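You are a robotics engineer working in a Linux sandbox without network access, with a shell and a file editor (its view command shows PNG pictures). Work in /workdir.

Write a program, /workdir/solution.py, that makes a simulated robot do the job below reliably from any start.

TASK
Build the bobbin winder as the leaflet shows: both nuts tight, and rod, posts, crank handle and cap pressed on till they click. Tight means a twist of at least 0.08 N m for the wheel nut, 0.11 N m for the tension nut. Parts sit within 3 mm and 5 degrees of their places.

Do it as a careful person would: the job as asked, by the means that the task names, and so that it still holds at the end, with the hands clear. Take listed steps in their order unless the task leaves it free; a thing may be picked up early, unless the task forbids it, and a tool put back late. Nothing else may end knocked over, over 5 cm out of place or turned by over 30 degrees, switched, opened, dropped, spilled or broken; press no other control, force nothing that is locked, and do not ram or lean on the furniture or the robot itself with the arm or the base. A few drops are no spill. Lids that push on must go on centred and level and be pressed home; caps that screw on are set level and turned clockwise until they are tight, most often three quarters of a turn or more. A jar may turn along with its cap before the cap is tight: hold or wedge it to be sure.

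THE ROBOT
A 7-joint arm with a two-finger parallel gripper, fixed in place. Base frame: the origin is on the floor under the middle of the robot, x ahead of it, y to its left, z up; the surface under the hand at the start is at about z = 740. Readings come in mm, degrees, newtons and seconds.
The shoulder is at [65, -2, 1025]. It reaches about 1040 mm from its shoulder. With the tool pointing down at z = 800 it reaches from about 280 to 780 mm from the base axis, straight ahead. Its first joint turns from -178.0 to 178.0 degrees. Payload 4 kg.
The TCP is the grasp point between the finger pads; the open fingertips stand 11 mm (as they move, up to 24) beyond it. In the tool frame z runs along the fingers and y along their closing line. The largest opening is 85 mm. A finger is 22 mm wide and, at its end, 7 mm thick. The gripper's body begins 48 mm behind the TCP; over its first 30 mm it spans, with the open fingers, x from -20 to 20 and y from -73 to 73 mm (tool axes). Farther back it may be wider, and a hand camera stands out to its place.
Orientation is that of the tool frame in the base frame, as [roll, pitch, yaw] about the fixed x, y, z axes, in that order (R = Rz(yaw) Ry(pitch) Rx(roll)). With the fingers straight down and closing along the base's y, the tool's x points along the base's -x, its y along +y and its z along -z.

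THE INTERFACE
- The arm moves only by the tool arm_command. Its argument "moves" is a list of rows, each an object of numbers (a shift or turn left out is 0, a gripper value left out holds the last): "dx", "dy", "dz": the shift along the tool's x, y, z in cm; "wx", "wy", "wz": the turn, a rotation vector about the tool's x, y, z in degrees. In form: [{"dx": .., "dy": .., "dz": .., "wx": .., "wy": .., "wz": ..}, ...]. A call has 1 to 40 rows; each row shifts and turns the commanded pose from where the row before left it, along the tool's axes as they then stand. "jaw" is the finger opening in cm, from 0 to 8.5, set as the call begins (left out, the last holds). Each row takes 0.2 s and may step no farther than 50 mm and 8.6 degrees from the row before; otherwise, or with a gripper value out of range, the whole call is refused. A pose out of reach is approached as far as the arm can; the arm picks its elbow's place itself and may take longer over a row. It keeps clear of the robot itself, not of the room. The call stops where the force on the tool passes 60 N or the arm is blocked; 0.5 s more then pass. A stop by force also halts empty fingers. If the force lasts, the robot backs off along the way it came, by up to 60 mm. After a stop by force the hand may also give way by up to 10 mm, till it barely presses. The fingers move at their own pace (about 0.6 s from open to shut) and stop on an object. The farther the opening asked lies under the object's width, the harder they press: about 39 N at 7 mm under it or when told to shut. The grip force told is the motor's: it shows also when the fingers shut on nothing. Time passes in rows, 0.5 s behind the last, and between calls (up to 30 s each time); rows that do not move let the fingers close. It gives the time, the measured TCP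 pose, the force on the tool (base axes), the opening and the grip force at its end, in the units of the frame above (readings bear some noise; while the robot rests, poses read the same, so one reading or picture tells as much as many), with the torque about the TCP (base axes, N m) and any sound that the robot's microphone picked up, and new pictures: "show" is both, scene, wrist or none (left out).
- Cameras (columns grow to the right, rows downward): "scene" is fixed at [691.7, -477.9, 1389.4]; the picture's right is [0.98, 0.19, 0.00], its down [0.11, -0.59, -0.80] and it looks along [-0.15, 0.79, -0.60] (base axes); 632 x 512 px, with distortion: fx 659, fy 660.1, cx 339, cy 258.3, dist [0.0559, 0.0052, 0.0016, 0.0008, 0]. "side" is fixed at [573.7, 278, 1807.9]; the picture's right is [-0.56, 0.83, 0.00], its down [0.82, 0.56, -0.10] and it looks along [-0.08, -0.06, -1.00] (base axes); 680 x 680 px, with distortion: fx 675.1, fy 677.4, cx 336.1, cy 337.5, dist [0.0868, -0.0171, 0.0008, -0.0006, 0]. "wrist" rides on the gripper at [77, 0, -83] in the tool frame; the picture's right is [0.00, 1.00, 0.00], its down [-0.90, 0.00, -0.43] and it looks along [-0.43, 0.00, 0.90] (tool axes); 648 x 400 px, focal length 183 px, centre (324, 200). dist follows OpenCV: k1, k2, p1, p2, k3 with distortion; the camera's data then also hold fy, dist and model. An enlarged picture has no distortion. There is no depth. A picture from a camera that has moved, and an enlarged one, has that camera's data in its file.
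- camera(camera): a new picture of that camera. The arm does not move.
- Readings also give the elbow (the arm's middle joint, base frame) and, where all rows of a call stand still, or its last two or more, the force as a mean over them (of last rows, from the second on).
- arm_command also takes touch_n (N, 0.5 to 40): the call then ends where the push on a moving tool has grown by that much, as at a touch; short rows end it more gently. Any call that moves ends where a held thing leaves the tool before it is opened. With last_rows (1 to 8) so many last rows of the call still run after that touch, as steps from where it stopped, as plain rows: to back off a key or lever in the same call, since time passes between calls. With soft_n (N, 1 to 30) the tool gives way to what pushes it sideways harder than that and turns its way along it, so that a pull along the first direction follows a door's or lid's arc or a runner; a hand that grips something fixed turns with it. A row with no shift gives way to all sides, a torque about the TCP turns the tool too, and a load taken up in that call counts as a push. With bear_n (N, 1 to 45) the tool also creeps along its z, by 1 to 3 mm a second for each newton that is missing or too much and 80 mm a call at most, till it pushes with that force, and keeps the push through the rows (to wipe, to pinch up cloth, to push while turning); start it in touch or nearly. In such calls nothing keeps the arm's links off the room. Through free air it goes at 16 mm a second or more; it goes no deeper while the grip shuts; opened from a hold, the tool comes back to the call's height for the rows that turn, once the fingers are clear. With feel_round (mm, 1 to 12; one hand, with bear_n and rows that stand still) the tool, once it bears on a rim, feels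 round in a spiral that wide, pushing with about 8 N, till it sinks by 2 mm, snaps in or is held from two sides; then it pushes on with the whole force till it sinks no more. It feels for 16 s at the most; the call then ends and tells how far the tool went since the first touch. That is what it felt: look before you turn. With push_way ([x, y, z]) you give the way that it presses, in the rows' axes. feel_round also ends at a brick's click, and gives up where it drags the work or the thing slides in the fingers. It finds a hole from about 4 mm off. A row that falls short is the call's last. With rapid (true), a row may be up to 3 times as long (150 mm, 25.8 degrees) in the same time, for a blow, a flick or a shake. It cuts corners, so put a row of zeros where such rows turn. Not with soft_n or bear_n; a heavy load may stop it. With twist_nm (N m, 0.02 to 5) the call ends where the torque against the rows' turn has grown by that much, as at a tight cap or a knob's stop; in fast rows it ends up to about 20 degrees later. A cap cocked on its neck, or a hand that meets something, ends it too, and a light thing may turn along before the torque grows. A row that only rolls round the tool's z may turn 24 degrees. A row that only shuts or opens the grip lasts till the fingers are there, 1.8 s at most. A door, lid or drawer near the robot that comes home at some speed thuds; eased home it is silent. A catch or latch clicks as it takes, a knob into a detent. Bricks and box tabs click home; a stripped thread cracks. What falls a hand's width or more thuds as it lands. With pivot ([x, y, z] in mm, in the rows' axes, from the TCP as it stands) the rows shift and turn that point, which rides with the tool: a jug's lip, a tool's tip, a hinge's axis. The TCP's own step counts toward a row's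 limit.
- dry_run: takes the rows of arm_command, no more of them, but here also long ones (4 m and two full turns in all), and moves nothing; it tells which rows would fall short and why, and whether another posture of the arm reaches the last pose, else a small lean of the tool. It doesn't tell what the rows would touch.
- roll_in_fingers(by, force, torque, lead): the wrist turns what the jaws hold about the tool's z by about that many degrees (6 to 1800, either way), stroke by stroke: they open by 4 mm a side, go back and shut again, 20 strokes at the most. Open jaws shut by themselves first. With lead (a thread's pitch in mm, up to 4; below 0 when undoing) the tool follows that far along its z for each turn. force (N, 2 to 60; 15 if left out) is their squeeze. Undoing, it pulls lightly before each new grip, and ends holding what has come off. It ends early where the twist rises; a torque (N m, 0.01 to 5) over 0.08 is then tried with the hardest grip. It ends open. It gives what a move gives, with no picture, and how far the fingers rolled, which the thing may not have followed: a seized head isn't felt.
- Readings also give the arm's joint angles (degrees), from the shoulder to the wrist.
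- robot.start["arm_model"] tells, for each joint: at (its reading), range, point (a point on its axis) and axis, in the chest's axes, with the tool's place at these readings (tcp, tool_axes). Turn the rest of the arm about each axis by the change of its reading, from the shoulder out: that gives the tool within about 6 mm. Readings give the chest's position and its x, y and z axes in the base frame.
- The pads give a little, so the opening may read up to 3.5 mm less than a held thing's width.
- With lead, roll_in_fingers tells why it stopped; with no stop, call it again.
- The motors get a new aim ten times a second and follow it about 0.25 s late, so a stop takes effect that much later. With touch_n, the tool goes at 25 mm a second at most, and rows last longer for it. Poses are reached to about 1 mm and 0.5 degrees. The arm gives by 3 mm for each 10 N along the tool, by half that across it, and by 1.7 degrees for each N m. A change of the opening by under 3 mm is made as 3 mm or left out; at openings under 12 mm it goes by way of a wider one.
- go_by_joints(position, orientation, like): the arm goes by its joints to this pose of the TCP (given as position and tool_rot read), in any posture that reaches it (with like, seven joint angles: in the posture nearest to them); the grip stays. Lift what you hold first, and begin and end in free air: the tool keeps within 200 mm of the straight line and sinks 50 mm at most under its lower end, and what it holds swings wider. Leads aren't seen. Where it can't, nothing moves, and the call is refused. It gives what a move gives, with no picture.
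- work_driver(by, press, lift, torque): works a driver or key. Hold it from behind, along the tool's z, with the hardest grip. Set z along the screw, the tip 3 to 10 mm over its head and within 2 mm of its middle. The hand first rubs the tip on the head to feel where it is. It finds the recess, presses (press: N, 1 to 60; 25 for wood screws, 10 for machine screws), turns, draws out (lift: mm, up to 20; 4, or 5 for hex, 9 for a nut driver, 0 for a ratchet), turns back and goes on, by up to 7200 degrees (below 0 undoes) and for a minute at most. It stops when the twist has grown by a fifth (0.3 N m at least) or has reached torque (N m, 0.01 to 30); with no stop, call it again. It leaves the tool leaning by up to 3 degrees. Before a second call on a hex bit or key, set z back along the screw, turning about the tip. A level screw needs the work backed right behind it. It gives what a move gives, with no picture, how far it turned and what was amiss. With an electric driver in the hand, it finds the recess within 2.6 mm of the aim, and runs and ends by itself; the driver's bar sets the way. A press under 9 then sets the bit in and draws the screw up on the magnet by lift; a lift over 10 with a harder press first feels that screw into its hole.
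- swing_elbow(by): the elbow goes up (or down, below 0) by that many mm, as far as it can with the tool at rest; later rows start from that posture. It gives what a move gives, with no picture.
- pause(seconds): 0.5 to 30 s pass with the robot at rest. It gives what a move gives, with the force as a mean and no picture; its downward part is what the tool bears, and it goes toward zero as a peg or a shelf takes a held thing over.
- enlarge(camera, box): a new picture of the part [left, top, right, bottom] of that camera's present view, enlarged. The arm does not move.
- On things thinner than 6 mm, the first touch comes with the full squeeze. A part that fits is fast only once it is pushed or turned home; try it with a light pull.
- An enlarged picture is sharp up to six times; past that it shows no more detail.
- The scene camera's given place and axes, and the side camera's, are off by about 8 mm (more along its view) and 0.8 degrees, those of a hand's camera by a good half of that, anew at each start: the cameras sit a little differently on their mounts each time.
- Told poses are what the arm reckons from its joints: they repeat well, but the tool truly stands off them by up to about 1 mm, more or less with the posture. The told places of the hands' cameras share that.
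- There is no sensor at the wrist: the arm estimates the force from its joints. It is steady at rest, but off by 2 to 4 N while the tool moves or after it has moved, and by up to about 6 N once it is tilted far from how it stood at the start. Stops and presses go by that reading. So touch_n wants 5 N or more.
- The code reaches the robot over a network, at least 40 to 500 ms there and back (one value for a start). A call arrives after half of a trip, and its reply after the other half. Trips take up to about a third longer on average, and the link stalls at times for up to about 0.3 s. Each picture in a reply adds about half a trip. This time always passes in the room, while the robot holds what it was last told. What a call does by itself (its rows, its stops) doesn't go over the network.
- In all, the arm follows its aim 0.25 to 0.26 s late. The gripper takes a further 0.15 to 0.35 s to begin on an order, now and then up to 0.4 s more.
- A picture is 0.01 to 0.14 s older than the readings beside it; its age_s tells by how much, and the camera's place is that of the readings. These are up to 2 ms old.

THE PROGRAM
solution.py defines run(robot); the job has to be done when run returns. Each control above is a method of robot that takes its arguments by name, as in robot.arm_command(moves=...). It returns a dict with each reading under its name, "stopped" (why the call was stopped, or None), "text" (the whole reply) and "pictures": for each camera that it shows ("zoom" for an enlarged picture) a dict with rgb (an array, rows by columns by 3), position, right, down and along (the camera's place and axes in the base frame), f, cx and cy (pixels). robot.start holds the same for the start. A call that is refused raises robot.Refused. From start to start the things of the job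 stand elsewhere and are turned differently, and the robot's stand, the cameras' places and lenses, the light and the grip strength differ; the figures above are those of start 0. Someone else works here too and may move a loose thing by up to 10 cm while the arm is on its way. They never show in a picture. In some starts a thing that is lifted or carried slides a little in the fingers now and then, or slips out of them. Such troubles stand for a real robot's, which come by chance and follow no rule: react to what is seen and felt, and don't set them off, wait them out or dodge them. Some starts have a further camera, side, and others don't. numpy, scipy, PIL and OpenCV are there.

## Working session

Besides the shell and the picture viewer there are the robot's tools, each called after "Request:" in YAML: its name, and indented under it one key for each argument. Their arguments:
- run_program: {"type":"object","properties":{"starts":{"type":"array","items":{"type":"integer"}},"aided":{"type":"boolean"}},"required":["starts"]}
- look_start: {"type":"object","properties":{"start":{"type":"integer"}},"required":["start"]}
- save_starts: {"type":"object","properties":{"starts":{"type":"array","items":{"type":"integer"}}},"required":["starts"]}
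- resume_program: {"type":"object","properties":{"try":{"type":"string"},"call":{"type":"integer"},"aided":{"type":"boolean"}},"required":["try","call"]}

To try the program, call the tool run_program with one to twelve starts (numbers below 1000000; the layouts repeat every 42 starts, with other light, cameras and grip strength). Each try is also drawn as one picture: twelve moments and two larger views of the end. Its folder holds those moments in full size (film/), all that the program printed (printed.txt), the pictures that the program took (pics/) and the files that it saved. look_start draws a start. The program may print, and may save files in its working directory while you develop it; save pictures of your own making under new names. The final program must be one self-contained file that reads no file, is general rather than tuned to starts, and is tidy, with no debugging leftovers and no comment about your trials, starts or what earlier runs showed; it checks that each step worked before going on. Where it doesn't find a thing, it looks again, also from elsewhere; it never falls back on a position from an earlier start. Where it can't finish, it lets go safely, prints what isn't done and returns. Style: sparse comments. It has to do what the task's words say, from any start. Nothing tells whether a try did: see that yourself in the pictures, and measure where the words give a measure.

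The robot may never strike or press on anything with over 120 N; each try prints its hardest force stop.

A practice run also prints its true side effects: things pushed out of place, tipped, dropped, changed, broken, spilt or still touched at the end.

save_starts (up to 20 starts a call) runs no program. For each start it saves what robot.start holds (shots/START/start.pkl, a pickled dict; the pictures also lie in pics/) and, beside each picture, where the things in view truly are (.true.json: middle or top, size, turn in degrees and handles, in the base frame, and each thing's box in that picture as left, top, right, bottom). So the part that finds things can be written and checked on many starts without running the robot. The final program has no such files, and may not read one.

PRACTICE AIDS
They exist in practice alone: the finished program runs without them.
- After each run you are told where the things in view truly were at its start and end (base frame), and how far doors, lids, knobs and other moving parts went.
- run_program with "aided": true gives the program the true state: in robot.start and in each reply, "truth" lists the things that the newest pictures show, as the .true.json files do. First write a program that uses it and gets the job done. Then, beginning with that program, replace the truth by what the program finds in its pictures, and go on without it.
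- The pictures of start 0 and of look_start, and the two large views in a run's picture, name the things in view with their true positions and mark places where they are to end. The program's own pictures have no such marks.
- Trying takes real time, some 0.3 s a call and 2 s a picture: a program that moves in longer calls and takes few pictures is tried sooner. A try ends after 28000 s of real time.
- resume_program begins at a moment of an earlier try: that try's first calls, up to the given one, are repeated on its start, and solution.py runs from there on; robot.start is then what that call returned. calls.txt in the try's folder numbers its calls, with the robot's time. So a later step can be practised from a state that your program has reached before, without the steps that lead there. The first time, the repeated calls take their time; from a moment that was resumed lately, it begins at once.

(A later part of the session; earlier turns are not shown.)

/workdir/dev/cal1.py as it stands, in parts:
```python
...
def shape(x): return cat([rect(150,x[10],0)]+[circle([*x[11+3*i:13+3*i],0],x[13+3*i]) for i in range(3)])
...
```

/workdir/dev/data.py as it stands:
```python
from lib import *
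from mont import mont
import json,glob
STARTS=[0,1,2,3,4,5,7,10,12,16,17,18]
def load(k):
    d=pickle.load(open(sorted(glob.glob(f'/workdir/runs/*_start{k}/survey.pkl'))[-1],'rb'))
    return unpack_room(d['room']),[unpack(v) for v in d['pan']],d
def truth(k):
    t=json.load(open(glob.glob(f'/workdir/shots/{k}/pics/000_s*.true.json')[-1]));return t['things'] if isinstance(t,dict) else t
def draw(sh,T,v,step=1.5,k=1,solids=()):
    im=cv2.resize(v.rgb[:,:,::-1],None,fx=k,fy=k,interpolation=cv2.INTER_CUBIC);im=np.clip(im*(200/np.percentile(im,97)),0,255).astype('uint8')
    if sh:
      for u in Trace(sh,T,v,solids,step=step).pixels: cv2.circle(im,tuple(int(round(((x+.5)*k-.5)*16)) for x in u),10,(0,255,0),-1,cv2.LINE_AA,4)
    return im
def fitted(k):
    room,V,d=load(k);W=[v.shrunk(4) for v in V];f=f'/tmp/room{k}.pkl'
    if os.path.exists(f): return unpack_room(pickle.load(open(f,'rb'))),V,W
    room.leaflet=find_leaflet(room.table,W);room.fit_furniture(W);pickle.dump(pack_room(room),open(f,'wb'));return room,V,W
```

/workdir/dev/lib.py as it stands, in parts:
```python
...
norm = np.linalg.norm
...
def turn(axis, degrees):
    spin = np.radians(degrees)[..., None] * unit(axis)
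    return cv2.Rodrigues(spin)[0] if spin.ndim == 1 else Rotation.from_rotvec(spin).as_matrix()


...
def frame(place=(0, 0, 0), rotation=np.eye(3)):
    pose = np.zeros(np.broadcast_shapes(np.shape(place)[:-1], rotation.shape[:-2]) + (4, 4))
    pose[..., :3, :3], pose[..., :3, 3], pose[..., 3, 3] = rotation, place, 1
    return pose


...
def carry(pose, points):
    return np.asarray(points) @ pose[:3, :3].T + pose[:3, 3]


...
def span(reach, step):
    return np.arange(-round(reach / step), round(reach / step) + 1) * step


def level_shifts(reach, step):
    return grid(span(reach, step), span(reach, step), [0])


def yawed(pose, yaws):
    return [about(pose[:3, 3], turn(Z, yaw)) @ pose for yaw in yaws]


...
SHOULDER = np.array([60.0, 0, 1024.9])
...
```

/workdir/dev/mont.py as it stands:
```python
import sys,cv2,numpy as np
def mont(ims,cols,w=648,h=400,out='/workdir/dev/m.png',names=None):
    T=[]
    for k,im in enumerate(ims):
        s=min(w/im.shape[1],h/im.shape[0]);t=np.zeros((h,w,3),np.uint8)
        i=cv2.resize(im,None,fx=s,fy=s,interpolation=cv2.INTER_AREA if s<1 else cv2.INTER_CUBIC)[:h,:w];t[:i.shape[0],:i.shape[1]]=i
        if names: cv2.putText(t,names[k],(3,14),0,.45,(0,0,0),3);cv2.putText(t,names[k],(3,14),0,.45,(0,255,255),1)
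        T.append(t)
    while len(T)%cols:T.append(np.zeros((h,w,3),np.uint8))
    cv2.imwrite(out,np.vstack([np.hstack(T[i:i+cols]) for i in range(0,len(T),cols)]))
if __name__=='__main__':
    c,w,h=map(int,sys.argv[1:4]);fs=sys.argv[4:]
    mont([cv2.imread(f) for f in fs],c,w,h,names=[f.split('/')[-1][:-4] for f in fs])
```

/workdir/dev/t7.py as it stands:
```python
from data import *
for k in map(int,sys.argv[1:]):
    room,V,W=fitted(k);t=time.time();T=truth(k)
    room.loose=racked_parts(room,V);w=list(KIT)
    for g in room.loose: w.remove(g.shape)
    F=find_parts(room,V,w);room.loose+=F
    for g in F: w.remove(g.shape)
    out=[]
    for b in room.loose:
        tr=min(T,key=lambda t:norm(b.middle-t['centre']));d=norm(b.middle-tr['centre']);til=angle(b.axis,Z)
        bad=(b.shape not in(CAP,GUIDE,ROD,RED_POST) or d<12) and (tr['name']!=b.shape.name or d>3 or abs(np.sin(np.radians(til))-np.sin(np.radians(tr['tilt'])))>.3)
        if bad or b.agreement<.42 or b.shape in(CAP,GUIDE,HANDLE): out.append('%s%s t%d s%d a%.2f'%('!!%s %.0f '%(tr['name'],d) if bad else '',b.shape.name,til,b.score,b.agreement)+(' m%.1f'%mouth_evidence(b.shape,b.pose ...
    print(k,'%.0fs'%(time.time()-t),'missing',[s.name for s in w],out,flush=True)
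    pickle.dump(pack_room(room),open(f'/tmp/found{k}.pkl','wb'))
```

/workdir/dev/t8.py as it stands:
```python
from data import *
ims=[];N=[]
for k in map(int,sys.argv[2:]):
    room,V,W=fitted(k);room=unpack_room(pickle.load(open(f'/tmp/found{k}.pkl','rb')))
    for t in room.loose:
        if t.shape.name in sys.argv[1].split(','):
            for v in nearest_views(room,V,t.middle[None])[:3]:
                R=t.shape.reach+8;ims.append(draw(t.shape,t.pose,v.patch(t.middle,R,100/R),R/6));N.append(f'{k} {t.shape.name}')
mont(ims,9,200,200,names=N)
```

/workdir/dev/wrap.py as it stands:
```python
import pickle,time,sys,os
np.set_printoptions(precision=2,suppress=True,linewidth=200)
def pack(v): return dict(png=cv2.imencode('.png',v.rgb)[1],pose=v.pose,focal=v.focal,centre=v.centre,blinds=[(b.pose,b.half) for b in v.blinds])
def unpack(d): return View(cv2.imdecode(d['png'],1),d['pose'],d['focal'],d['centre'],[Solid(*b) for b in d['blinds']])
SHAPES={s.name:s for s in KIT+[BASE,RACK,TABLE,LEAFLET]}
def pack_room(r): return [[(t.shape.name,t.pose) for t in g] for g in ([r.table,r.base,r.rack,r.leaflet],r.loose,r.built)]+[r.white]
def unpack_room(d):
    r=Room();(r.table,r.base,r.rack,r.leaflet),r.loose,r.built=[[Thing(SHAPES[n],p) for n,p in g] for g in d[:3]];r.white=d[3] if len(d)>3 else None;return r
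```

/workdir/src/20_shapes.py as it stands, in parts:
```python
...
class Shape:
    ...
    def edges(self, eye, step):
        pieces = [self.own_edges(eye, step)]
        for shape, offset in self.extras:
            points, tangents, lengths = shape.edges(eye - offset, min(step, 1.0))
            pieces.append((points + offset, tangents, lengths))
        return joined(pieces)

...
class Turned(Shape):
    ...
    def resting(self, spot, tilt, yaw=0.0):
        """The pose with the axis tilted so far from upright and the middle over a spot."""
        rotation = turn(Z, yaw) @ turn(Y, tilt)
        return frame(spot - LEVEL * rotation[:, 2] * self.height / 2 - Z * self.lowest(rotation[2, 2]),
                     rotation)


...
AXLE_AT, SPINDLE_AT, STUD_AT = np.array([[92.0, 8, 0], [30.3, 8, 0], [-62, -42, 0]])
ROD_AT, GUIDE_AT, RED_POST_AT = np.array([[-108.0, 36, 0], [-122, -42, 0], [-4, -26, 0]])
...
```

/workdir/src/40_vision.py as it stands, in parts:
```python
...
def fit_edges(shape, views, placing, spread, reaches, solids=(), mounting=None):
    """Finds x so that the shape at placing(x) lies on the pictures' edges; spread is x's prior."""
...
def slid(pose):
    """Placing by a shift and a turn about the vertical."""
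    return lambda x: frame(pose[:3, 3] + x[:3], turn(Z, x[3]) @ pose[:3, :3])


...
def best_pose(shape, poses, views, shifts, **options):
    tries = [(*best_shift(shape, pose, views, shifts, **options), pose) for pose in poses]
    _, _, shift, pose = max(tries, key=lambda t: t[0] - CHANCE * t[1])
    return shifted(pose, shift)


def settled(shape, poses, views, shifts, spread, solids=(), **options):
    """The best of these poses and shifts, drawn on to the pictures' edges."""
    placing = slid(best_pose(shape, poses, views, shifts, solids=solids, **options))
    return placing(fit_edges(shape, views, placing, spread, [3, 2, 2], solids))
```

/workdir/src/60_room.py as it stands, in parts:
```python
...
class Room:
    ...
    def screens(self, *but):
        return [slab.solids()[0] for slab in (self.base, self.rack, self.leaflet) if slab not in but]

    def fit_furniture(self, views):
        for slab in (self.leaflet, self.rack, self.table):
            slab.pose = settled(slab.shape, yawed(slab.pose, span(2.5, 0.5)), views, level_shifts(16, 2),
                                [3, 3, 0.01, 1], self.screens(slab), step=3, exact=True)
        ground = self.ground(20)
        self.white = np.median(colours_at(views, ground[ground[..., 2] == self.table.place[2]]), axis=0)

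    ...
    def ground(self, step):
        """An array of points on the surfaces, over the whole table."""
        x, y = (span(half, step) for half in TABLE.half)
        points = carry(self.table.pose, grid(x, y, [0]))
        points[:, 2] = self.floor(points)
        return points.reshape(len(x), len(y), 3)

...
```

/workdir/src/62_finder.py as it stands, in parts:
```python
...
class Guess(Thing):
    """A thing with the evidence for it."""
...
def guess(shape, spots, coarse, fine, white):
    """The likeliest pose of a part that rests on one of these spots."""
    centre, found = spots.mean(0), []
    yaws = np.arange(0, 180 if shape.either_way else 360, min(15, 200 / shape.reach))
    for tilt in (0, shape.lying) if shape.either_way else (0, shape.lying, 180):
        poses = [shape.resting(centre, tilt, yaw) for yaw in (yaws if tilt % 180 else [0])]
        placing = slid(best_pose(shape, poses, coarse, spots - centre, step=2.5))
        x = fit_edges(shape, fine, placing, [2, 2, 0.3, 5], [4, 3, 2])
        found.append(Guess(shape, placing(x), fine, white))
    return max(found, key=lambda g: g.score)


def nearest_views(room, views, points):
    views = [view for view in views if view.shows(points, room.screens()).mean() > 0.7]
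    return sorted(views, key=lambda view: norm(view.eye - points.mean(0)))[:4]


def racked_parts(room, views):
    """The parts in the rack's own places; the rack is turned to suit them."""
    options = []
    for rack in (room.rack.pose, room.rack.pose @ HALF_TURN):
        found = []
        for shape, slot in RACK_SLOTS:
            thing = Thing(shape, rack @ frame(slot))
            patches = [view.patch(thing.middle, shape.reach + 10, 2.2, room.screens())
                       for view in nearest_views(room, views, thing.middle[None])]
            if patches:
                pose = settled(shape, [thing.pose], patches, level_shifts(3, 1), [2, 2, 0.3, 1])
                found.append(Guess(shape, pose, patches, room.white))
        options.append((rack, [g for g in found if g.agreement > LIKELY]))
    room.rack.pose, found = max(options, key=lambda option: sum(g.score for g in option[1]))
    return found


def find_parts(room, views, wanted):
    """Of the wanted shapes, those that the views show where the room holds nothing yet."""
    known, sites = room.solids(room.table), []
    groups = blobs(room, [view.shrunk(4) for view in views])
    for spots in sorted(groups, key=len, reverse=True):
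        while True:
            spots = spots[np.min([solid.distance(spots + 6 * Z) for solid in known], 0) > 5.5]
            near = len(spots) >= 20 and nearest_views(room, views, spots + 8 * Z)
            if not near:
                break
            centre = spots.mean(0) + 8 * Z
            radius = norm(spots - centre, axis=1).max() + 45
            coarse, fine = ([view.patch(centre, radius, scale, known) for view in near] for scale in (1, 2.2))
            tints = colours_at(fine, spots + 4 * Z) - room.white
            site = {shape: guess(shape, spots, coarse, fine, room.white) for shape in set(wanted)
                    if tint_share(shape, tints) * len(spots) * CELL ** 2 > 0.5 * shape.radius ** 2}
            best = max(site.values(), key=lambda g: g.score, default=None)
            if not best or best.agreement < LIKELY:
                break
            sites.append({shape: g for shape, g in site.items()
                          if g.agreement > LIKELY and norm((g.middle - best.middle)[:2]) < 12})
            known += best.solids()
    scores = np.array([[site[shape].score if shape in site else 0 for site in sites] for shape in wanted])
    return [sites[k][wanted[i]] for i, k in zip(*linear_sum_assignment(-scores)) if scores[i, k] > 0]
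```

View /workdir/dev/m.png

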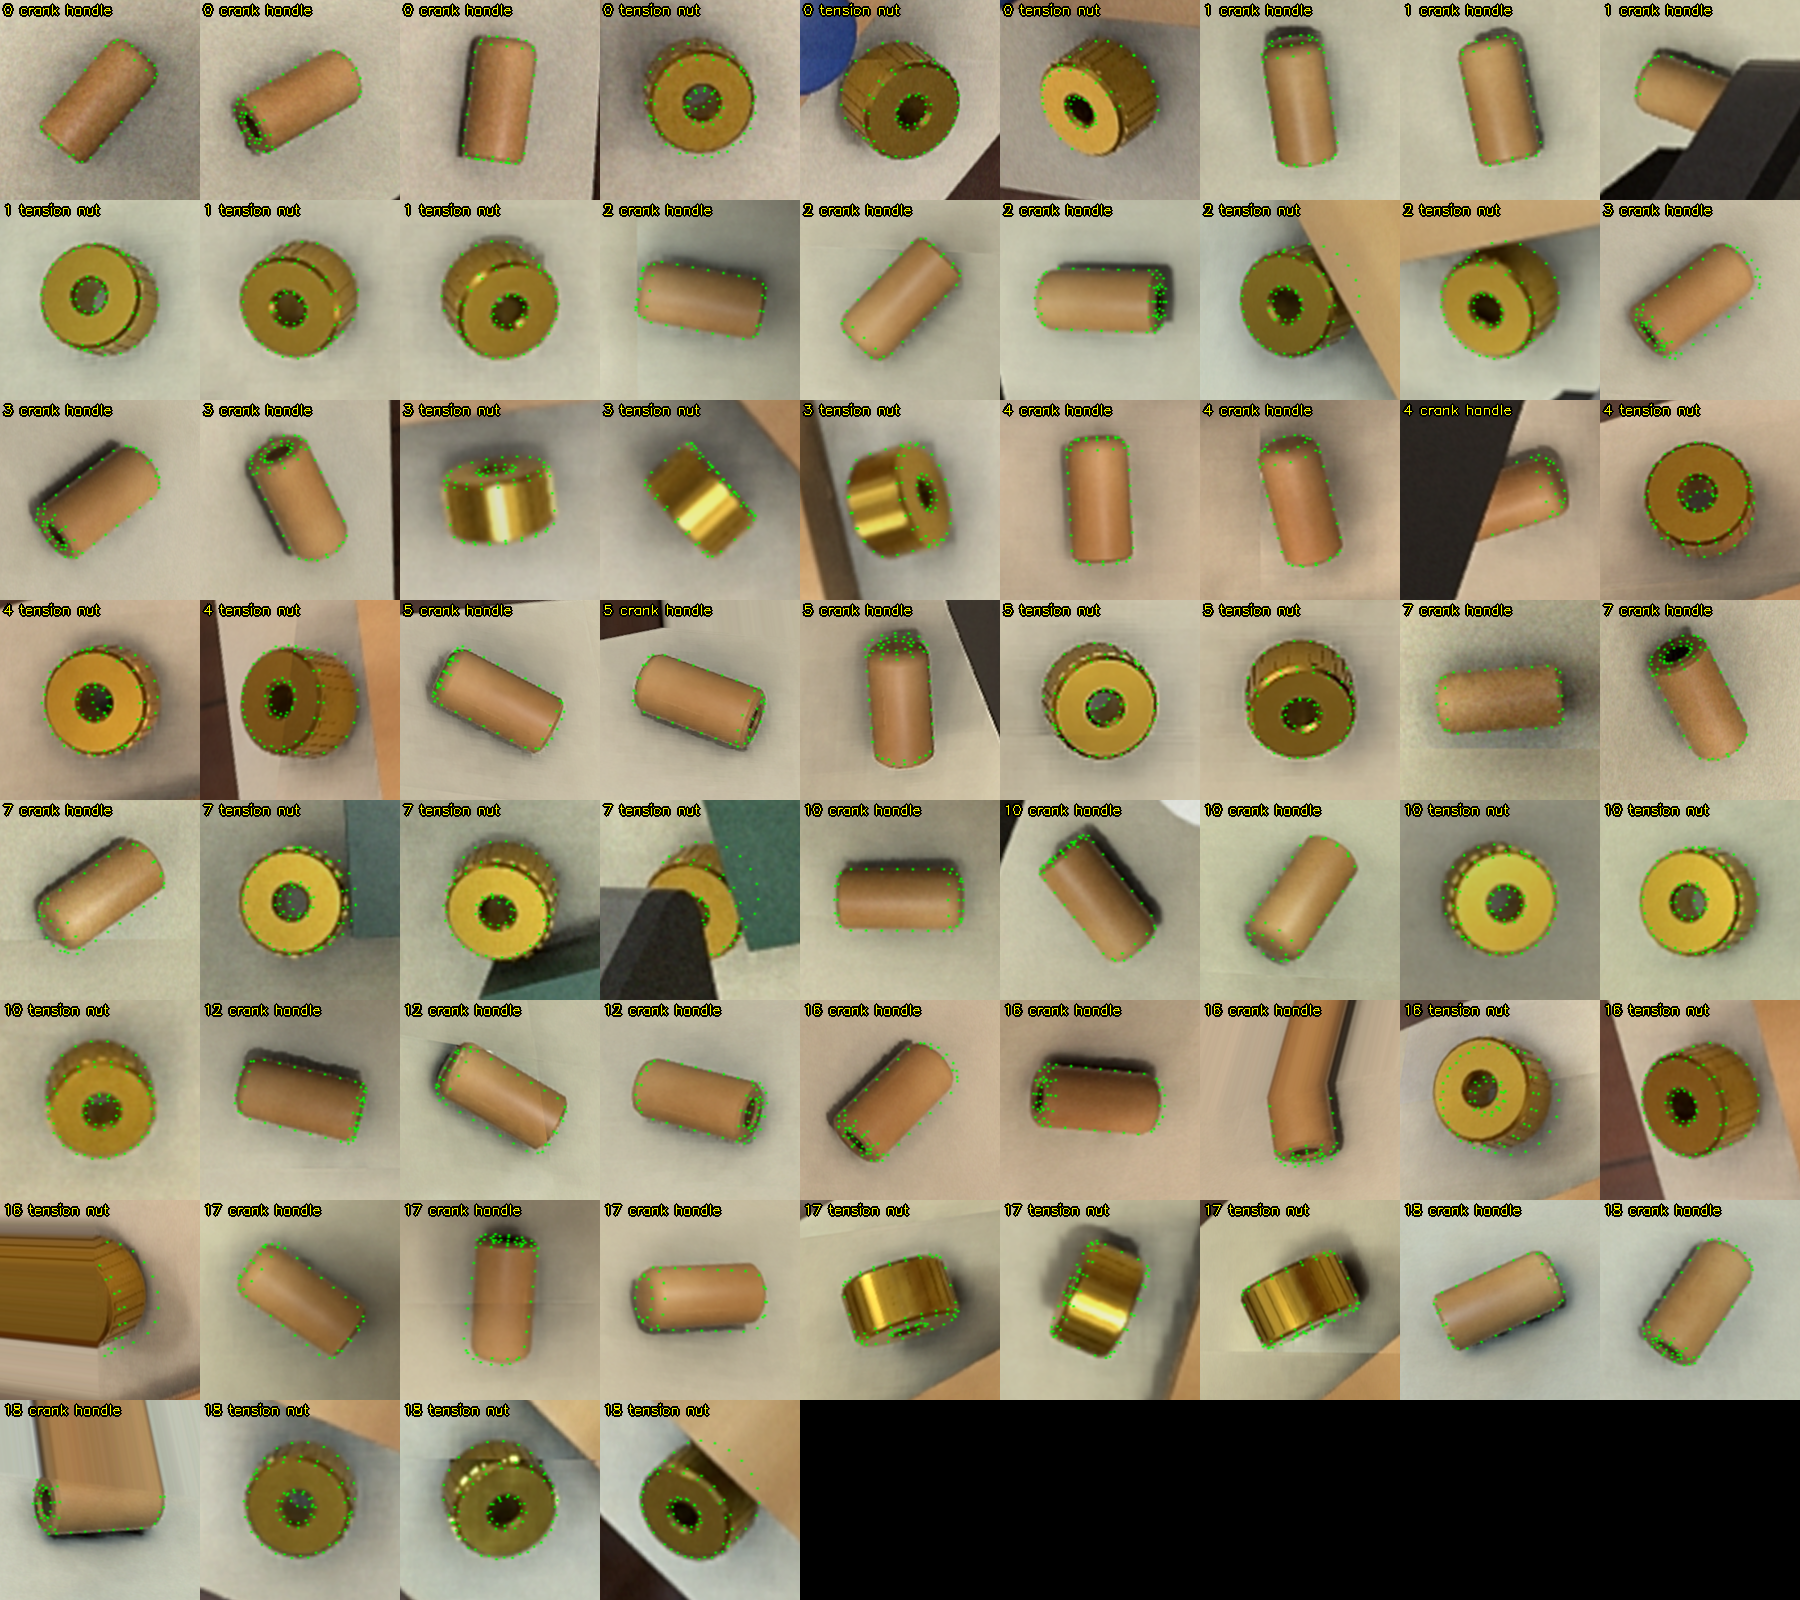

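```bash
cd /workdir && python3 - <<'E'
s=open('src/62_finder.py').read()
i=s.index("    centre, found = spots.mean(0), []");j=s.index("def nearest_views")
s=s[:i]+'''    centre = spots.mean(0)
    yaws = np.arange(0, 180, min(15, 200 / shape.reach))
    stances = [(0, [0]), (shape.lying, yaws), (180, [0]), (shape.lying, yaws + 180)]
    poses = [best_pose(shape, [shape.resting(centre, tilt, yaw) for yaw in yaws], coarse, spots - centre, step=2.5)
             for tilt, yaws in stances[:2 if shape.either_way else 4]]
    return max((Guess(shape, fitted(shape, pose, fine, [2, 2, 0.3, 5]), fine, white) for pose in poses),
               key=lambda g: g.score)


'''+s[j:]
s=s.replace('''                pose = settled(shape, [thing.pose], patches, level_shifts(3, 1), [2, 2, 0.3, 1])
                found.append(Guess(shape, pose, patches, room.white))''','''                pose = best_pose(shape, [thing.pose], patches, level_shifts(3, 1))
                found.append(Guess(shape, fitted(shape, pose, patches, [2, 2, 0.3, 1]), patches, room.white))''')
open('src/62_finder.py','w').write(s)
s=open('src/40_vision.py').read()
i=s.index('def settled')
s=s[:i]+'''def fitted(shape, pose, views, spread, solids=()):
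    """The pose, shifted and turned about the vertical on to the pictures' edges."""
    return slid(pose)(fit_edges(shape, views, slid(pose), spread, [4, 3, 2, 2], solids))
'''
open('src/40_vision.py','w').write(s)
s=open('src/60_room.py').read()
i=s.index("            slab.pose = settled");j=s.index("        ground = self.ground(20)")
s=s[:i]+'''            pose = best_pose(slab.shape, yawed(slab.pose, span(2.5, 0.5)), views, level_shifts(16, 2),
                             solids=self.screens(slab), step=3, exact=True)
            slab.pose = fitted(slab.shape, pose, views, [3, 3, 0.01, 1], self.screens(slab))
'''+s[j:]
open('src/60_room.py','w').write(s)
E
sed -i 's/fitted(k)/furnished(k)/' dev/data.py dev/t7.py dev/t8.py; rm /tmp/room*.pkl;python3 dev/build.py dev/wrap.py dev/x1.py; cd dev; export OMP_NUM_THREADS=1 OPENBLAS_NUM_THREADS=1; python3 t7.py 0 1 2 3 4 5 > /tmp/a & python3 t7.py 7 10 12 16 17 18 > /tmp/b; wait; cat /tmp/a /tmp/b; python3 -m cProfile -s tottime t7.py 3 | head -24 | cut -c1-150
```

```text
0 27s missing ['metal bobbin'] ['crank handle t89 s62 a0.56 m0.8', 'tension spring t0 s35 a0.35', 'white post t89 s57 a0.41', 'cap t0 s63 a0.68 m2.4']
1 30s missing [] ['spool rod t0 s50 a0.39', 'crank handle t89 s59 a0.54 m1.2', 'white post t89 s37 a0.35', 'cap t0 s69 a0.70 m2.6']
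2 30s missing [] ['crank handle t89 s51 a0.51 m0.2', 'white post t89 s36 a0.34', 'cap t179 s90 a0.59 m6.5']
3 30s missing [] ['crank handle t89 s63 a0.53 m1.9', 'tension spring t0 s44 a0.40', 'white post t89 s42 a0.35', 'cap t0 s65 a0.68 m3.4']
4 27s missing [] ['crank handle t89 s49 a0.54 m0.2', 'white post t89 s50 a0.40', 'cap t0 s63 a0.67 m3.1']
5 31s missing ['tyred spindle'] ['crank handle t89 s54 a0.52 m0.1', 'tension spring t0 s47 a0.41', 'white post t89 s45 a0.41', 'cap t0 s69 a0.74 m2.9']
7 35s missing [] ['spool rod t0 s49 a0.36', 'crank handle t89 s57 a0.50 m1.2', 'white post t89 s38 a0.34', 'cap t0 s67 a0.69 m2.5']
10 30s missing [] ['crank handle t89 s48 a0.50 m0.1', 'white post t89 s51 a0.41', 'cap t0 s62 a0.65 m2.4']
12 28s missing ['tyred spindle'] ['spool rod t0 s43 a0.35', 'crank handle t89 s53 a0.50 m0.7', 'white post t89 s23 a0.29', 'cap t0 s64 a0.67 m2.2']
16 31s missing ['tension spring'] ['spool rod t0 s31 a0.30', 'crank handle t89 s67 a0.53 m2.5', '!!wheel nut 4 wheel nut t0 s62 a0.54', '!!tension nut 3 tension nut t0 s60 a0.57', 'white post t89 s30 a0.32', 'cap t0 s56 a0.58 m2.5']
17 35s missing [] ['crank handle t89 s41 a0.44 m0.3', 'tension spring t0 s41 a0.39', 'white post t89 s40 a0.36', 'cap t0 s67 a0.69 m3.4']
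18 32s missing [] ['crank handle t89 s55 a0.54 m1.1', 'tension spring t0 s47 a0.41', 'white post t89 s34 a0.32', 'cap t0 s68 a0.71 m3.1']
3 36s missing [] ['crank handle t89 s63 a0.53 m1.9', 'tension spring t0 s44 a0.40', 'white post t89 s42 a0.35', 'cap t0 s65 a0.68 m3.4']
         9840018 function calls (9803312 primitive calls) in 37.304 seconds

   Ordered by: internal time

   ncalls  tottime  percall  cumtime  percall filename:lineno(function)
    11230    7.822    0.001   13.469    0.001 lib.py:526(support)
   667998    4.700    0.000    4.700    0.000 {method 'reduce' of 'numpy.ufunc' objects}
    24173    4.653    0.000    4.653    0.000 {remap}
   165833    3.019    0.000    7.901    0.000 lib.py:109(hides)
   482257    2.075    0.000    2.131    0.000 lib.py:59(carry)
     2741    0.969    0.000    4.672    0.002 lib.py:200(outline)
    81750    0.806    0.000    0.806    0.000 lib.py:472(pixels)
     2741    0.790    0.000    1.019    0.000 lib.py:187(covered)
    51048    0.723    0.000    0.723    0.000 {method 'astype' of 'numpy.ndarray' objects}
   222319    0.691    0.000    1.492    0.000 _linalg.py:2623(norm)
        7    0.534    0.076    0.534    0.076 {imdecode}
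     3852    0.454    0.000    1.438    0.000 lib.py:535(offsets)
    99639    0.408    0.000    1.101    0.000 lib.py:55(inv)
   140708    0.402    0.000    1.219    0.000 lib.py:22(unit)
      207    0.396    0.002    0.396    0.002 {warpPerspective}
    25756    0.346    0.000    0.776    0.000 lib.py:132(circle)
    14206    0.346    0.000   14.759    0.001 lib.py:517(__init__)
   116628    0.334    0.000    0.807    0.000 lib.py:49(frame)
```

```bash
cd /workdir && python3 -c "
import pickle
s=pickle.load(open('shots/0/start.pkl','rb'))
m=s['arm_model'];print([j['range'] for j in m['joints']] if 'joints' in m else m)"; grep -h -i "heard" runs/*/printed.txt | cut -c1-170 | head -8; grep -h -i "roll" runs/01[0-9]*/printed.txt | cut -c1-220 | head -12; grep -l -i "fall short\|reach" runs/00*/printed.txt | head
```

```text
{'at': [70.43, 18.45, -0.12, 88.76, 0.0, 72.69, 109.64], 'range': [[-175.0, 175.0], [-126.0, 126.0], [-175.0, 175.0], [2.0, 145.0], [-175.0, 175.0], [-117.0, 117.0], [-175.0, 175.0]], 'point': [[60.0, 0.0, -128.4], [65.1, -1.8, 0.0], [93.4, 58.8, 199.6], [109.7, 123.7, 399.1], [170.0, 313.5, 337.5], [203.5, 409.0, 306.1], [203.3, 409.4, 138.7]], 'axis': [[0.0, 0.0, 1.0], [-0.9422, 0.335, 0.0], [-0.106, -0.2982, -0.9486], [-0.9429, 0.3332, 0.0007], [-0.3181, -0.9007, 0.2959], [-0.9429, 0.3331, 0.0006], [0.0, -0.0019, 1.0]], 'slides': [False, False, False, False, False, False, False], 'tcp': [203.3, 409.6, -3.4], 'tool_axes': [[-1.0, -0.0032, 0.0], [-0.0032, 1.0, 0.0019], [0.0, 0.0019, -1.0]]}
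   press [-0.24 -0.09 -0.18] [-5.  -3.  15.4] 16.0 ['heard: snap']
   press [ 0.97  0.8  -1.48] [-4.2 -3.6 15.5] 6.4 ['heard: snap']
   press [0.24 0.67 0.12] [-1.2 -0.8 20.9] 0.0 ['heard: snap']
180.5 [ 0.76 -0.26  5.84] -156.2 [ 0.   1.2 -0.4] [-0.16, 0.08, 0.04] 36.0 None ['mean force: [0.17, 1.16, -0.28]', 'fingers rolled: 720.0', 'strokes: 5'] ['stopped', 'text', 't', 'position', 'tool_rot', 'ft_force', 'mea
239.5 [ 0.36 -0.26  4.74] -156.0 [0.6 0.8 0. ] [-0.17, 0.23, 0.16] 36.0 None ['mean force: [1.09, 0.84, 0.0]', 'fingers rolled: 720.0', 'strokes: 5'] ['stopped', 'text', 't', 'position', 'tool_rot', 'ft_force', 'mean for
305.8 [ 0.26 -0.56  3.64] -98.5 [ 0.2  1.2 -0.8] [-0.16, 0.04, -0.02] 36.4 the twist at the wrist rose to the torque asked for ['mean force: [0.14, 1.08, -0.84]', 'fingers rolled: 684.0', 'strokes: 6', 'stopped: the twis
0.08 318.2 -100.1 ['fingers rolled: 1.0', 'strokes: 2', 'stopped: the twist at the wrist rose to the torque asked for'] [-34.0, -44.0]
0.12 330.6 -110.9 ['fingers rolled: 2.0', 'strokes: 2', 'stopped: the twist at the wrist rose to the torque asked for'] [-34.0, -42.0]
0.16 342.3 -117.4 ['fingers rolled: 2.0', 'strokes: 2', 'stopped: the twist at the wrist rose to the torque asked for'] [-34.0, -46.0]
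0.2 354.1 -118.0 ['fingers rolled: 1.0', 'strokes: 2', 'stopped: the twist at the wrist rose to the torque asked for'] [-34.0, -46.0]
0.3 365.6 -119.2 ['fingers rolled: 2.0', 'strokes: 2', 'stopped: the twist at the wrist rose to the torque asked for'] [-34.0, -46.0]
0.45 377.6 -121.7 ['fingers rolled: 1.0', 'strokes: 2', 'stopped: the twist at the wrist rose to the torque asked for'] [-34.0, -46.0]
0.7 395.1 -120.5 ['fingers rolled: 120.0', 'strokes: 2'] [-34.0, -46.0]
1.2 412.0 -120.1 ['fingers rolled: 120.0', 'strokes: 2'] [-34.0, -46.0]
518.7 [0.81 0.18 4.98] -170.1 [ 1.5  0.7 -1.3] 31.6 ['fingers rolled: 930.0', 'strokes: 6'] [([432.0, 278.0, 806.0], 77.0, 0, [22.0, 22.0, 13.0])]
runs/004_start0/printed.txt
```

```bash
cd /workdir && grep -h -A14 "roll_in_fingers" runs/01[1-5]*/solution.py | grep -B2 -A4 roll_in | cut -c1-240 | head -40; head -c 2500 runs/008*/printed.txt
```

```text
        r=a.note(robot.roll_in_fingers(by=720,lead=1,torque=0.12));a.aim=a.pose
        print(r['t'],a.pose[:3,3]-s.T[:3,3],a.joints[6],a.force,r['moment'],a.opening,a.stopped,s.sound(),[k for k in r])
        cv2.imwrite(f'n{k+1}.png',a.look(carry(s.base,AXLE_AT+50*Z),25).rgb[:,:,::-1])
        if a.stopped: break
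--
        r=a.note(robot.roll_in_fingers(by=120,lead=1,torque=tq));a.aim=a.pose
        print(tq,r['t'],a.joints[6],s.sound()[1:],[x[1] for x in s.truth('wheel')])
==> runs/008_start1/printed.txt <==
[np.float64(-59.636857520731844), np.float64(6.693394400238433), 0, np.float64(77.84680417239339), np.float64(-1.568813371602745), np.float64(83.56241284943843), np.float64(157.53207993932287)] True 15.3
[np.float64(-41.93483698764274), np.float64(4.90525311663376), 0, np.float64(79.87789526608037), np.float64(-1.2157096979831878), np.float64(83.2783568282091), np.float64(-144.16734849020068)] True 16.6
null 1.7999999999999972

==> runs/008_start11/printed.txt <==
[np.float64(32.45390287344964), np.float64(4.180169308851663), 0, np.float64(80.68018136431981), np.float64(0.9763675667718175), np.float64(83.17928239041889), np.float64(145.31782962800577)] True 3.0000000000000004
[np.float64(50.506693831356934), np.float64(5.704324639629947), 0, np.float64(78.97949484694786), np.float64(1.4035270032070337), np.float64(83.39823314427997), np.float64(-156.73639169942868)] True 16.6
null 1.3999999999999986

==> runs/008_start12/printed.txt <==
[np.float64(-22.25113084839563), np.float64(3.597538160927298), 0, np.float64(81.31592789212532), np.float64(-0.6890632893751142), np.float64(83.10625674155418), np.float64(153.30290922893843)] True 15.9
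[np.float64(-3.487740182323281), np.float64(3.087404337421294), 0, np.float64(81.86603896687014), np.float64(-0.11071317760241589), np.float64(83.04706542131782), np.float64(-149.46955599373663)] True 16.799999999999997
null 1.7000000000000028

==> runs/008_start16/printed.txt <==
[np.float64(21.725765129959104), np.float64(3.5732583086556327), 0, np.float64(81.3422486440262), np.float64(0.6735949248191048), np.float64(83.10333956587483), np.float64(146.77130156276104)] True 6.1000000000000005
[np.float64(40.1151629546597), np.float64(4.752821698051641), 0, np.float64(80.04757815468753), np.float64(1.1721707583789351), np.float64(83.25676776876405), np.float64(-155.6232619829619)] True 16.200000000000003
null 1.0

==> runs/008_start18/printed.txt <==
[np.float64(-31.10849546511523), np.float64(4.091394814642515), 0, np.float64(80.7775623089407), np.float64(-0.9400690517183108), np.float64(83.16777913478381), np.float64(154.50781074466806)] True 16.6
[np.float64(-12.494906967139316), np.float64(3.2400333604410525), 0, np.float64(81.70208819628724), np.float64(-0.39372761030542225), np.float64(83.0643140451236), np.float64(-148.1133225866126)] True 16.4
null 1.1000000000000014

==> runs/008_start2/printed.txt <==
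[np.float64(21.916903402699027), np.float64(3.582026120515831), 0, np.float64(81.33274542624396), np.float64(0.6792292688475298), np.float64(83.10439184362512), np.float64(146.74427083053334)] True 2.5
[np.float64(40.30097283942722), np.float64(4.768102914066522), 0, np.float64(80.03059200551402), np.float64(1.176671824236008), np.float64(83.25891371464694), np.float64(-155.64490659837313)] True 16.2
null 1.0

==> runs/008_start3/printed.txt <==
[np.float64(-12.661601102175991), np.float64(3.2444722259870997), 0, np.float64(81.69731189563338), np.float64(-0.39889476260325374), np.float64(83.06482155522966), np.float64(151.91144528611545)] True 3.0000000000000004
[np.float64(6.178456178632683), np.float64(3.1150150264667307), 0, np.float64(81.83642060713919), np.float64(0.19586602799973574), np.float64(83.05015666218749), np.float64(-150.93844892623028)] True 15.999999999999998
null 0.8000000000000007

==> runs/008_start4/printed.txt <==
[np.float64(21.41975386635337), np.float64(3.5593776171785505), 0, np.float64(81.35728990539852), np.float64(0.6645587219920878), np.float64(83.10167633497964), np.float64(146.81465148158455)] True 2.9999999999999996
[np.float64(39.817627619155076), np.float64(4.728487185997421), 0, np.float64(80.07461640024584), np.float64(1.1649374614712933), np.float64(83.25335889652322), np.float64(-155.58847971622902)] True 16.700000000000003
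null 1.5

==> runs/008_start5/printed.txt <==
[np.float64(29.70168974192929), np.float64(4.002407335822384), 0, np.float64(80.87499168282154), np.float64(0.9015573416794516), np.float64(83.15638455259672), np.float64(145.6771461631018)] True 3.3999999999999995
[np.float64(47.84767668427368), np.float64(5.442468599879132), 0, np.float64(79.27554614196475), np.float64(1.3484544984943645), np.float64(83.35770345635287), np.float64(-156.47132151025303)] True 16.4
null 1.1000000000000014

==> runs/008_start9/printed.txt <==
[np.float64(-21.241174474946728), np.float64(3.5513663411148864), 0, np.float64(81.36596895312387), np.float64(-0.6592766388501032), np.float64(83.10071788858416), np.float64(153.16000914846904)] True 3.3
[np.float64(-2.465442223750503), np.float64(3.0809413952030966), 0, np.float64(81.87296927236711), np.float64(-0.07828611934156034), np.float64(83.04634369293443), np.float64(-149.6249213517093)] True 16.5
null 1.3999999999999986
```

```bash
cd /workdir && cut -c1-200 runs/004_start0/printed.txt | grep -i -m14 "reach\|short\|itself"; cd dev; cat > t9.py <<'E'
from data import *
for k in range(20):
    b=truth(k)[0];P=frame(b['centre'],turn(Z,b['yaw']))
    print(k,[int(norm((carry(P,a)-SHOULDER)[:2])) for a in (AXLE_AT,STUD_AT,ROD_AT,GUIDE_AT)],end='; ')
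E
python3 t9.py
```

```text
{'stopped': None, 'text': 'would fall short: row 2 (row 2: joint 4 at its end (1 is at the shoulder); short by 615.0 mm and 0.0 degrees; no clear posture reaches the last pose from here)', 'would fall
0 [557, 464, 537, 458]; 1 [481, 378, 449, 370]; 2 [530, 666, 646, 708]; 3 [472, 579, 540, 611]; 4 [593, 499, 571, 492]; 5 [446, 532, 482, 557]; 6 [470, 363, 433, 354]; 7 [510, 422, 498, 420]; 8 [541, 419, 478, 399]; 9 [321, 421, 498, 477]; 10 [533, 431, 501, 422]; 11 [541, 473, 382, 442]; 12 [469, 342, 399, 320]; 13 [569, 449, 372, 399]; 14 [517, 383, 433, 356]; 15 [522, 576, 510, 589]; 16 [491, 621, 597, 661]; 17 [512, 384, 439, 360]; 18 [400, 259, 198, 203]; 19 [522, 446, 525, 449]; 
```

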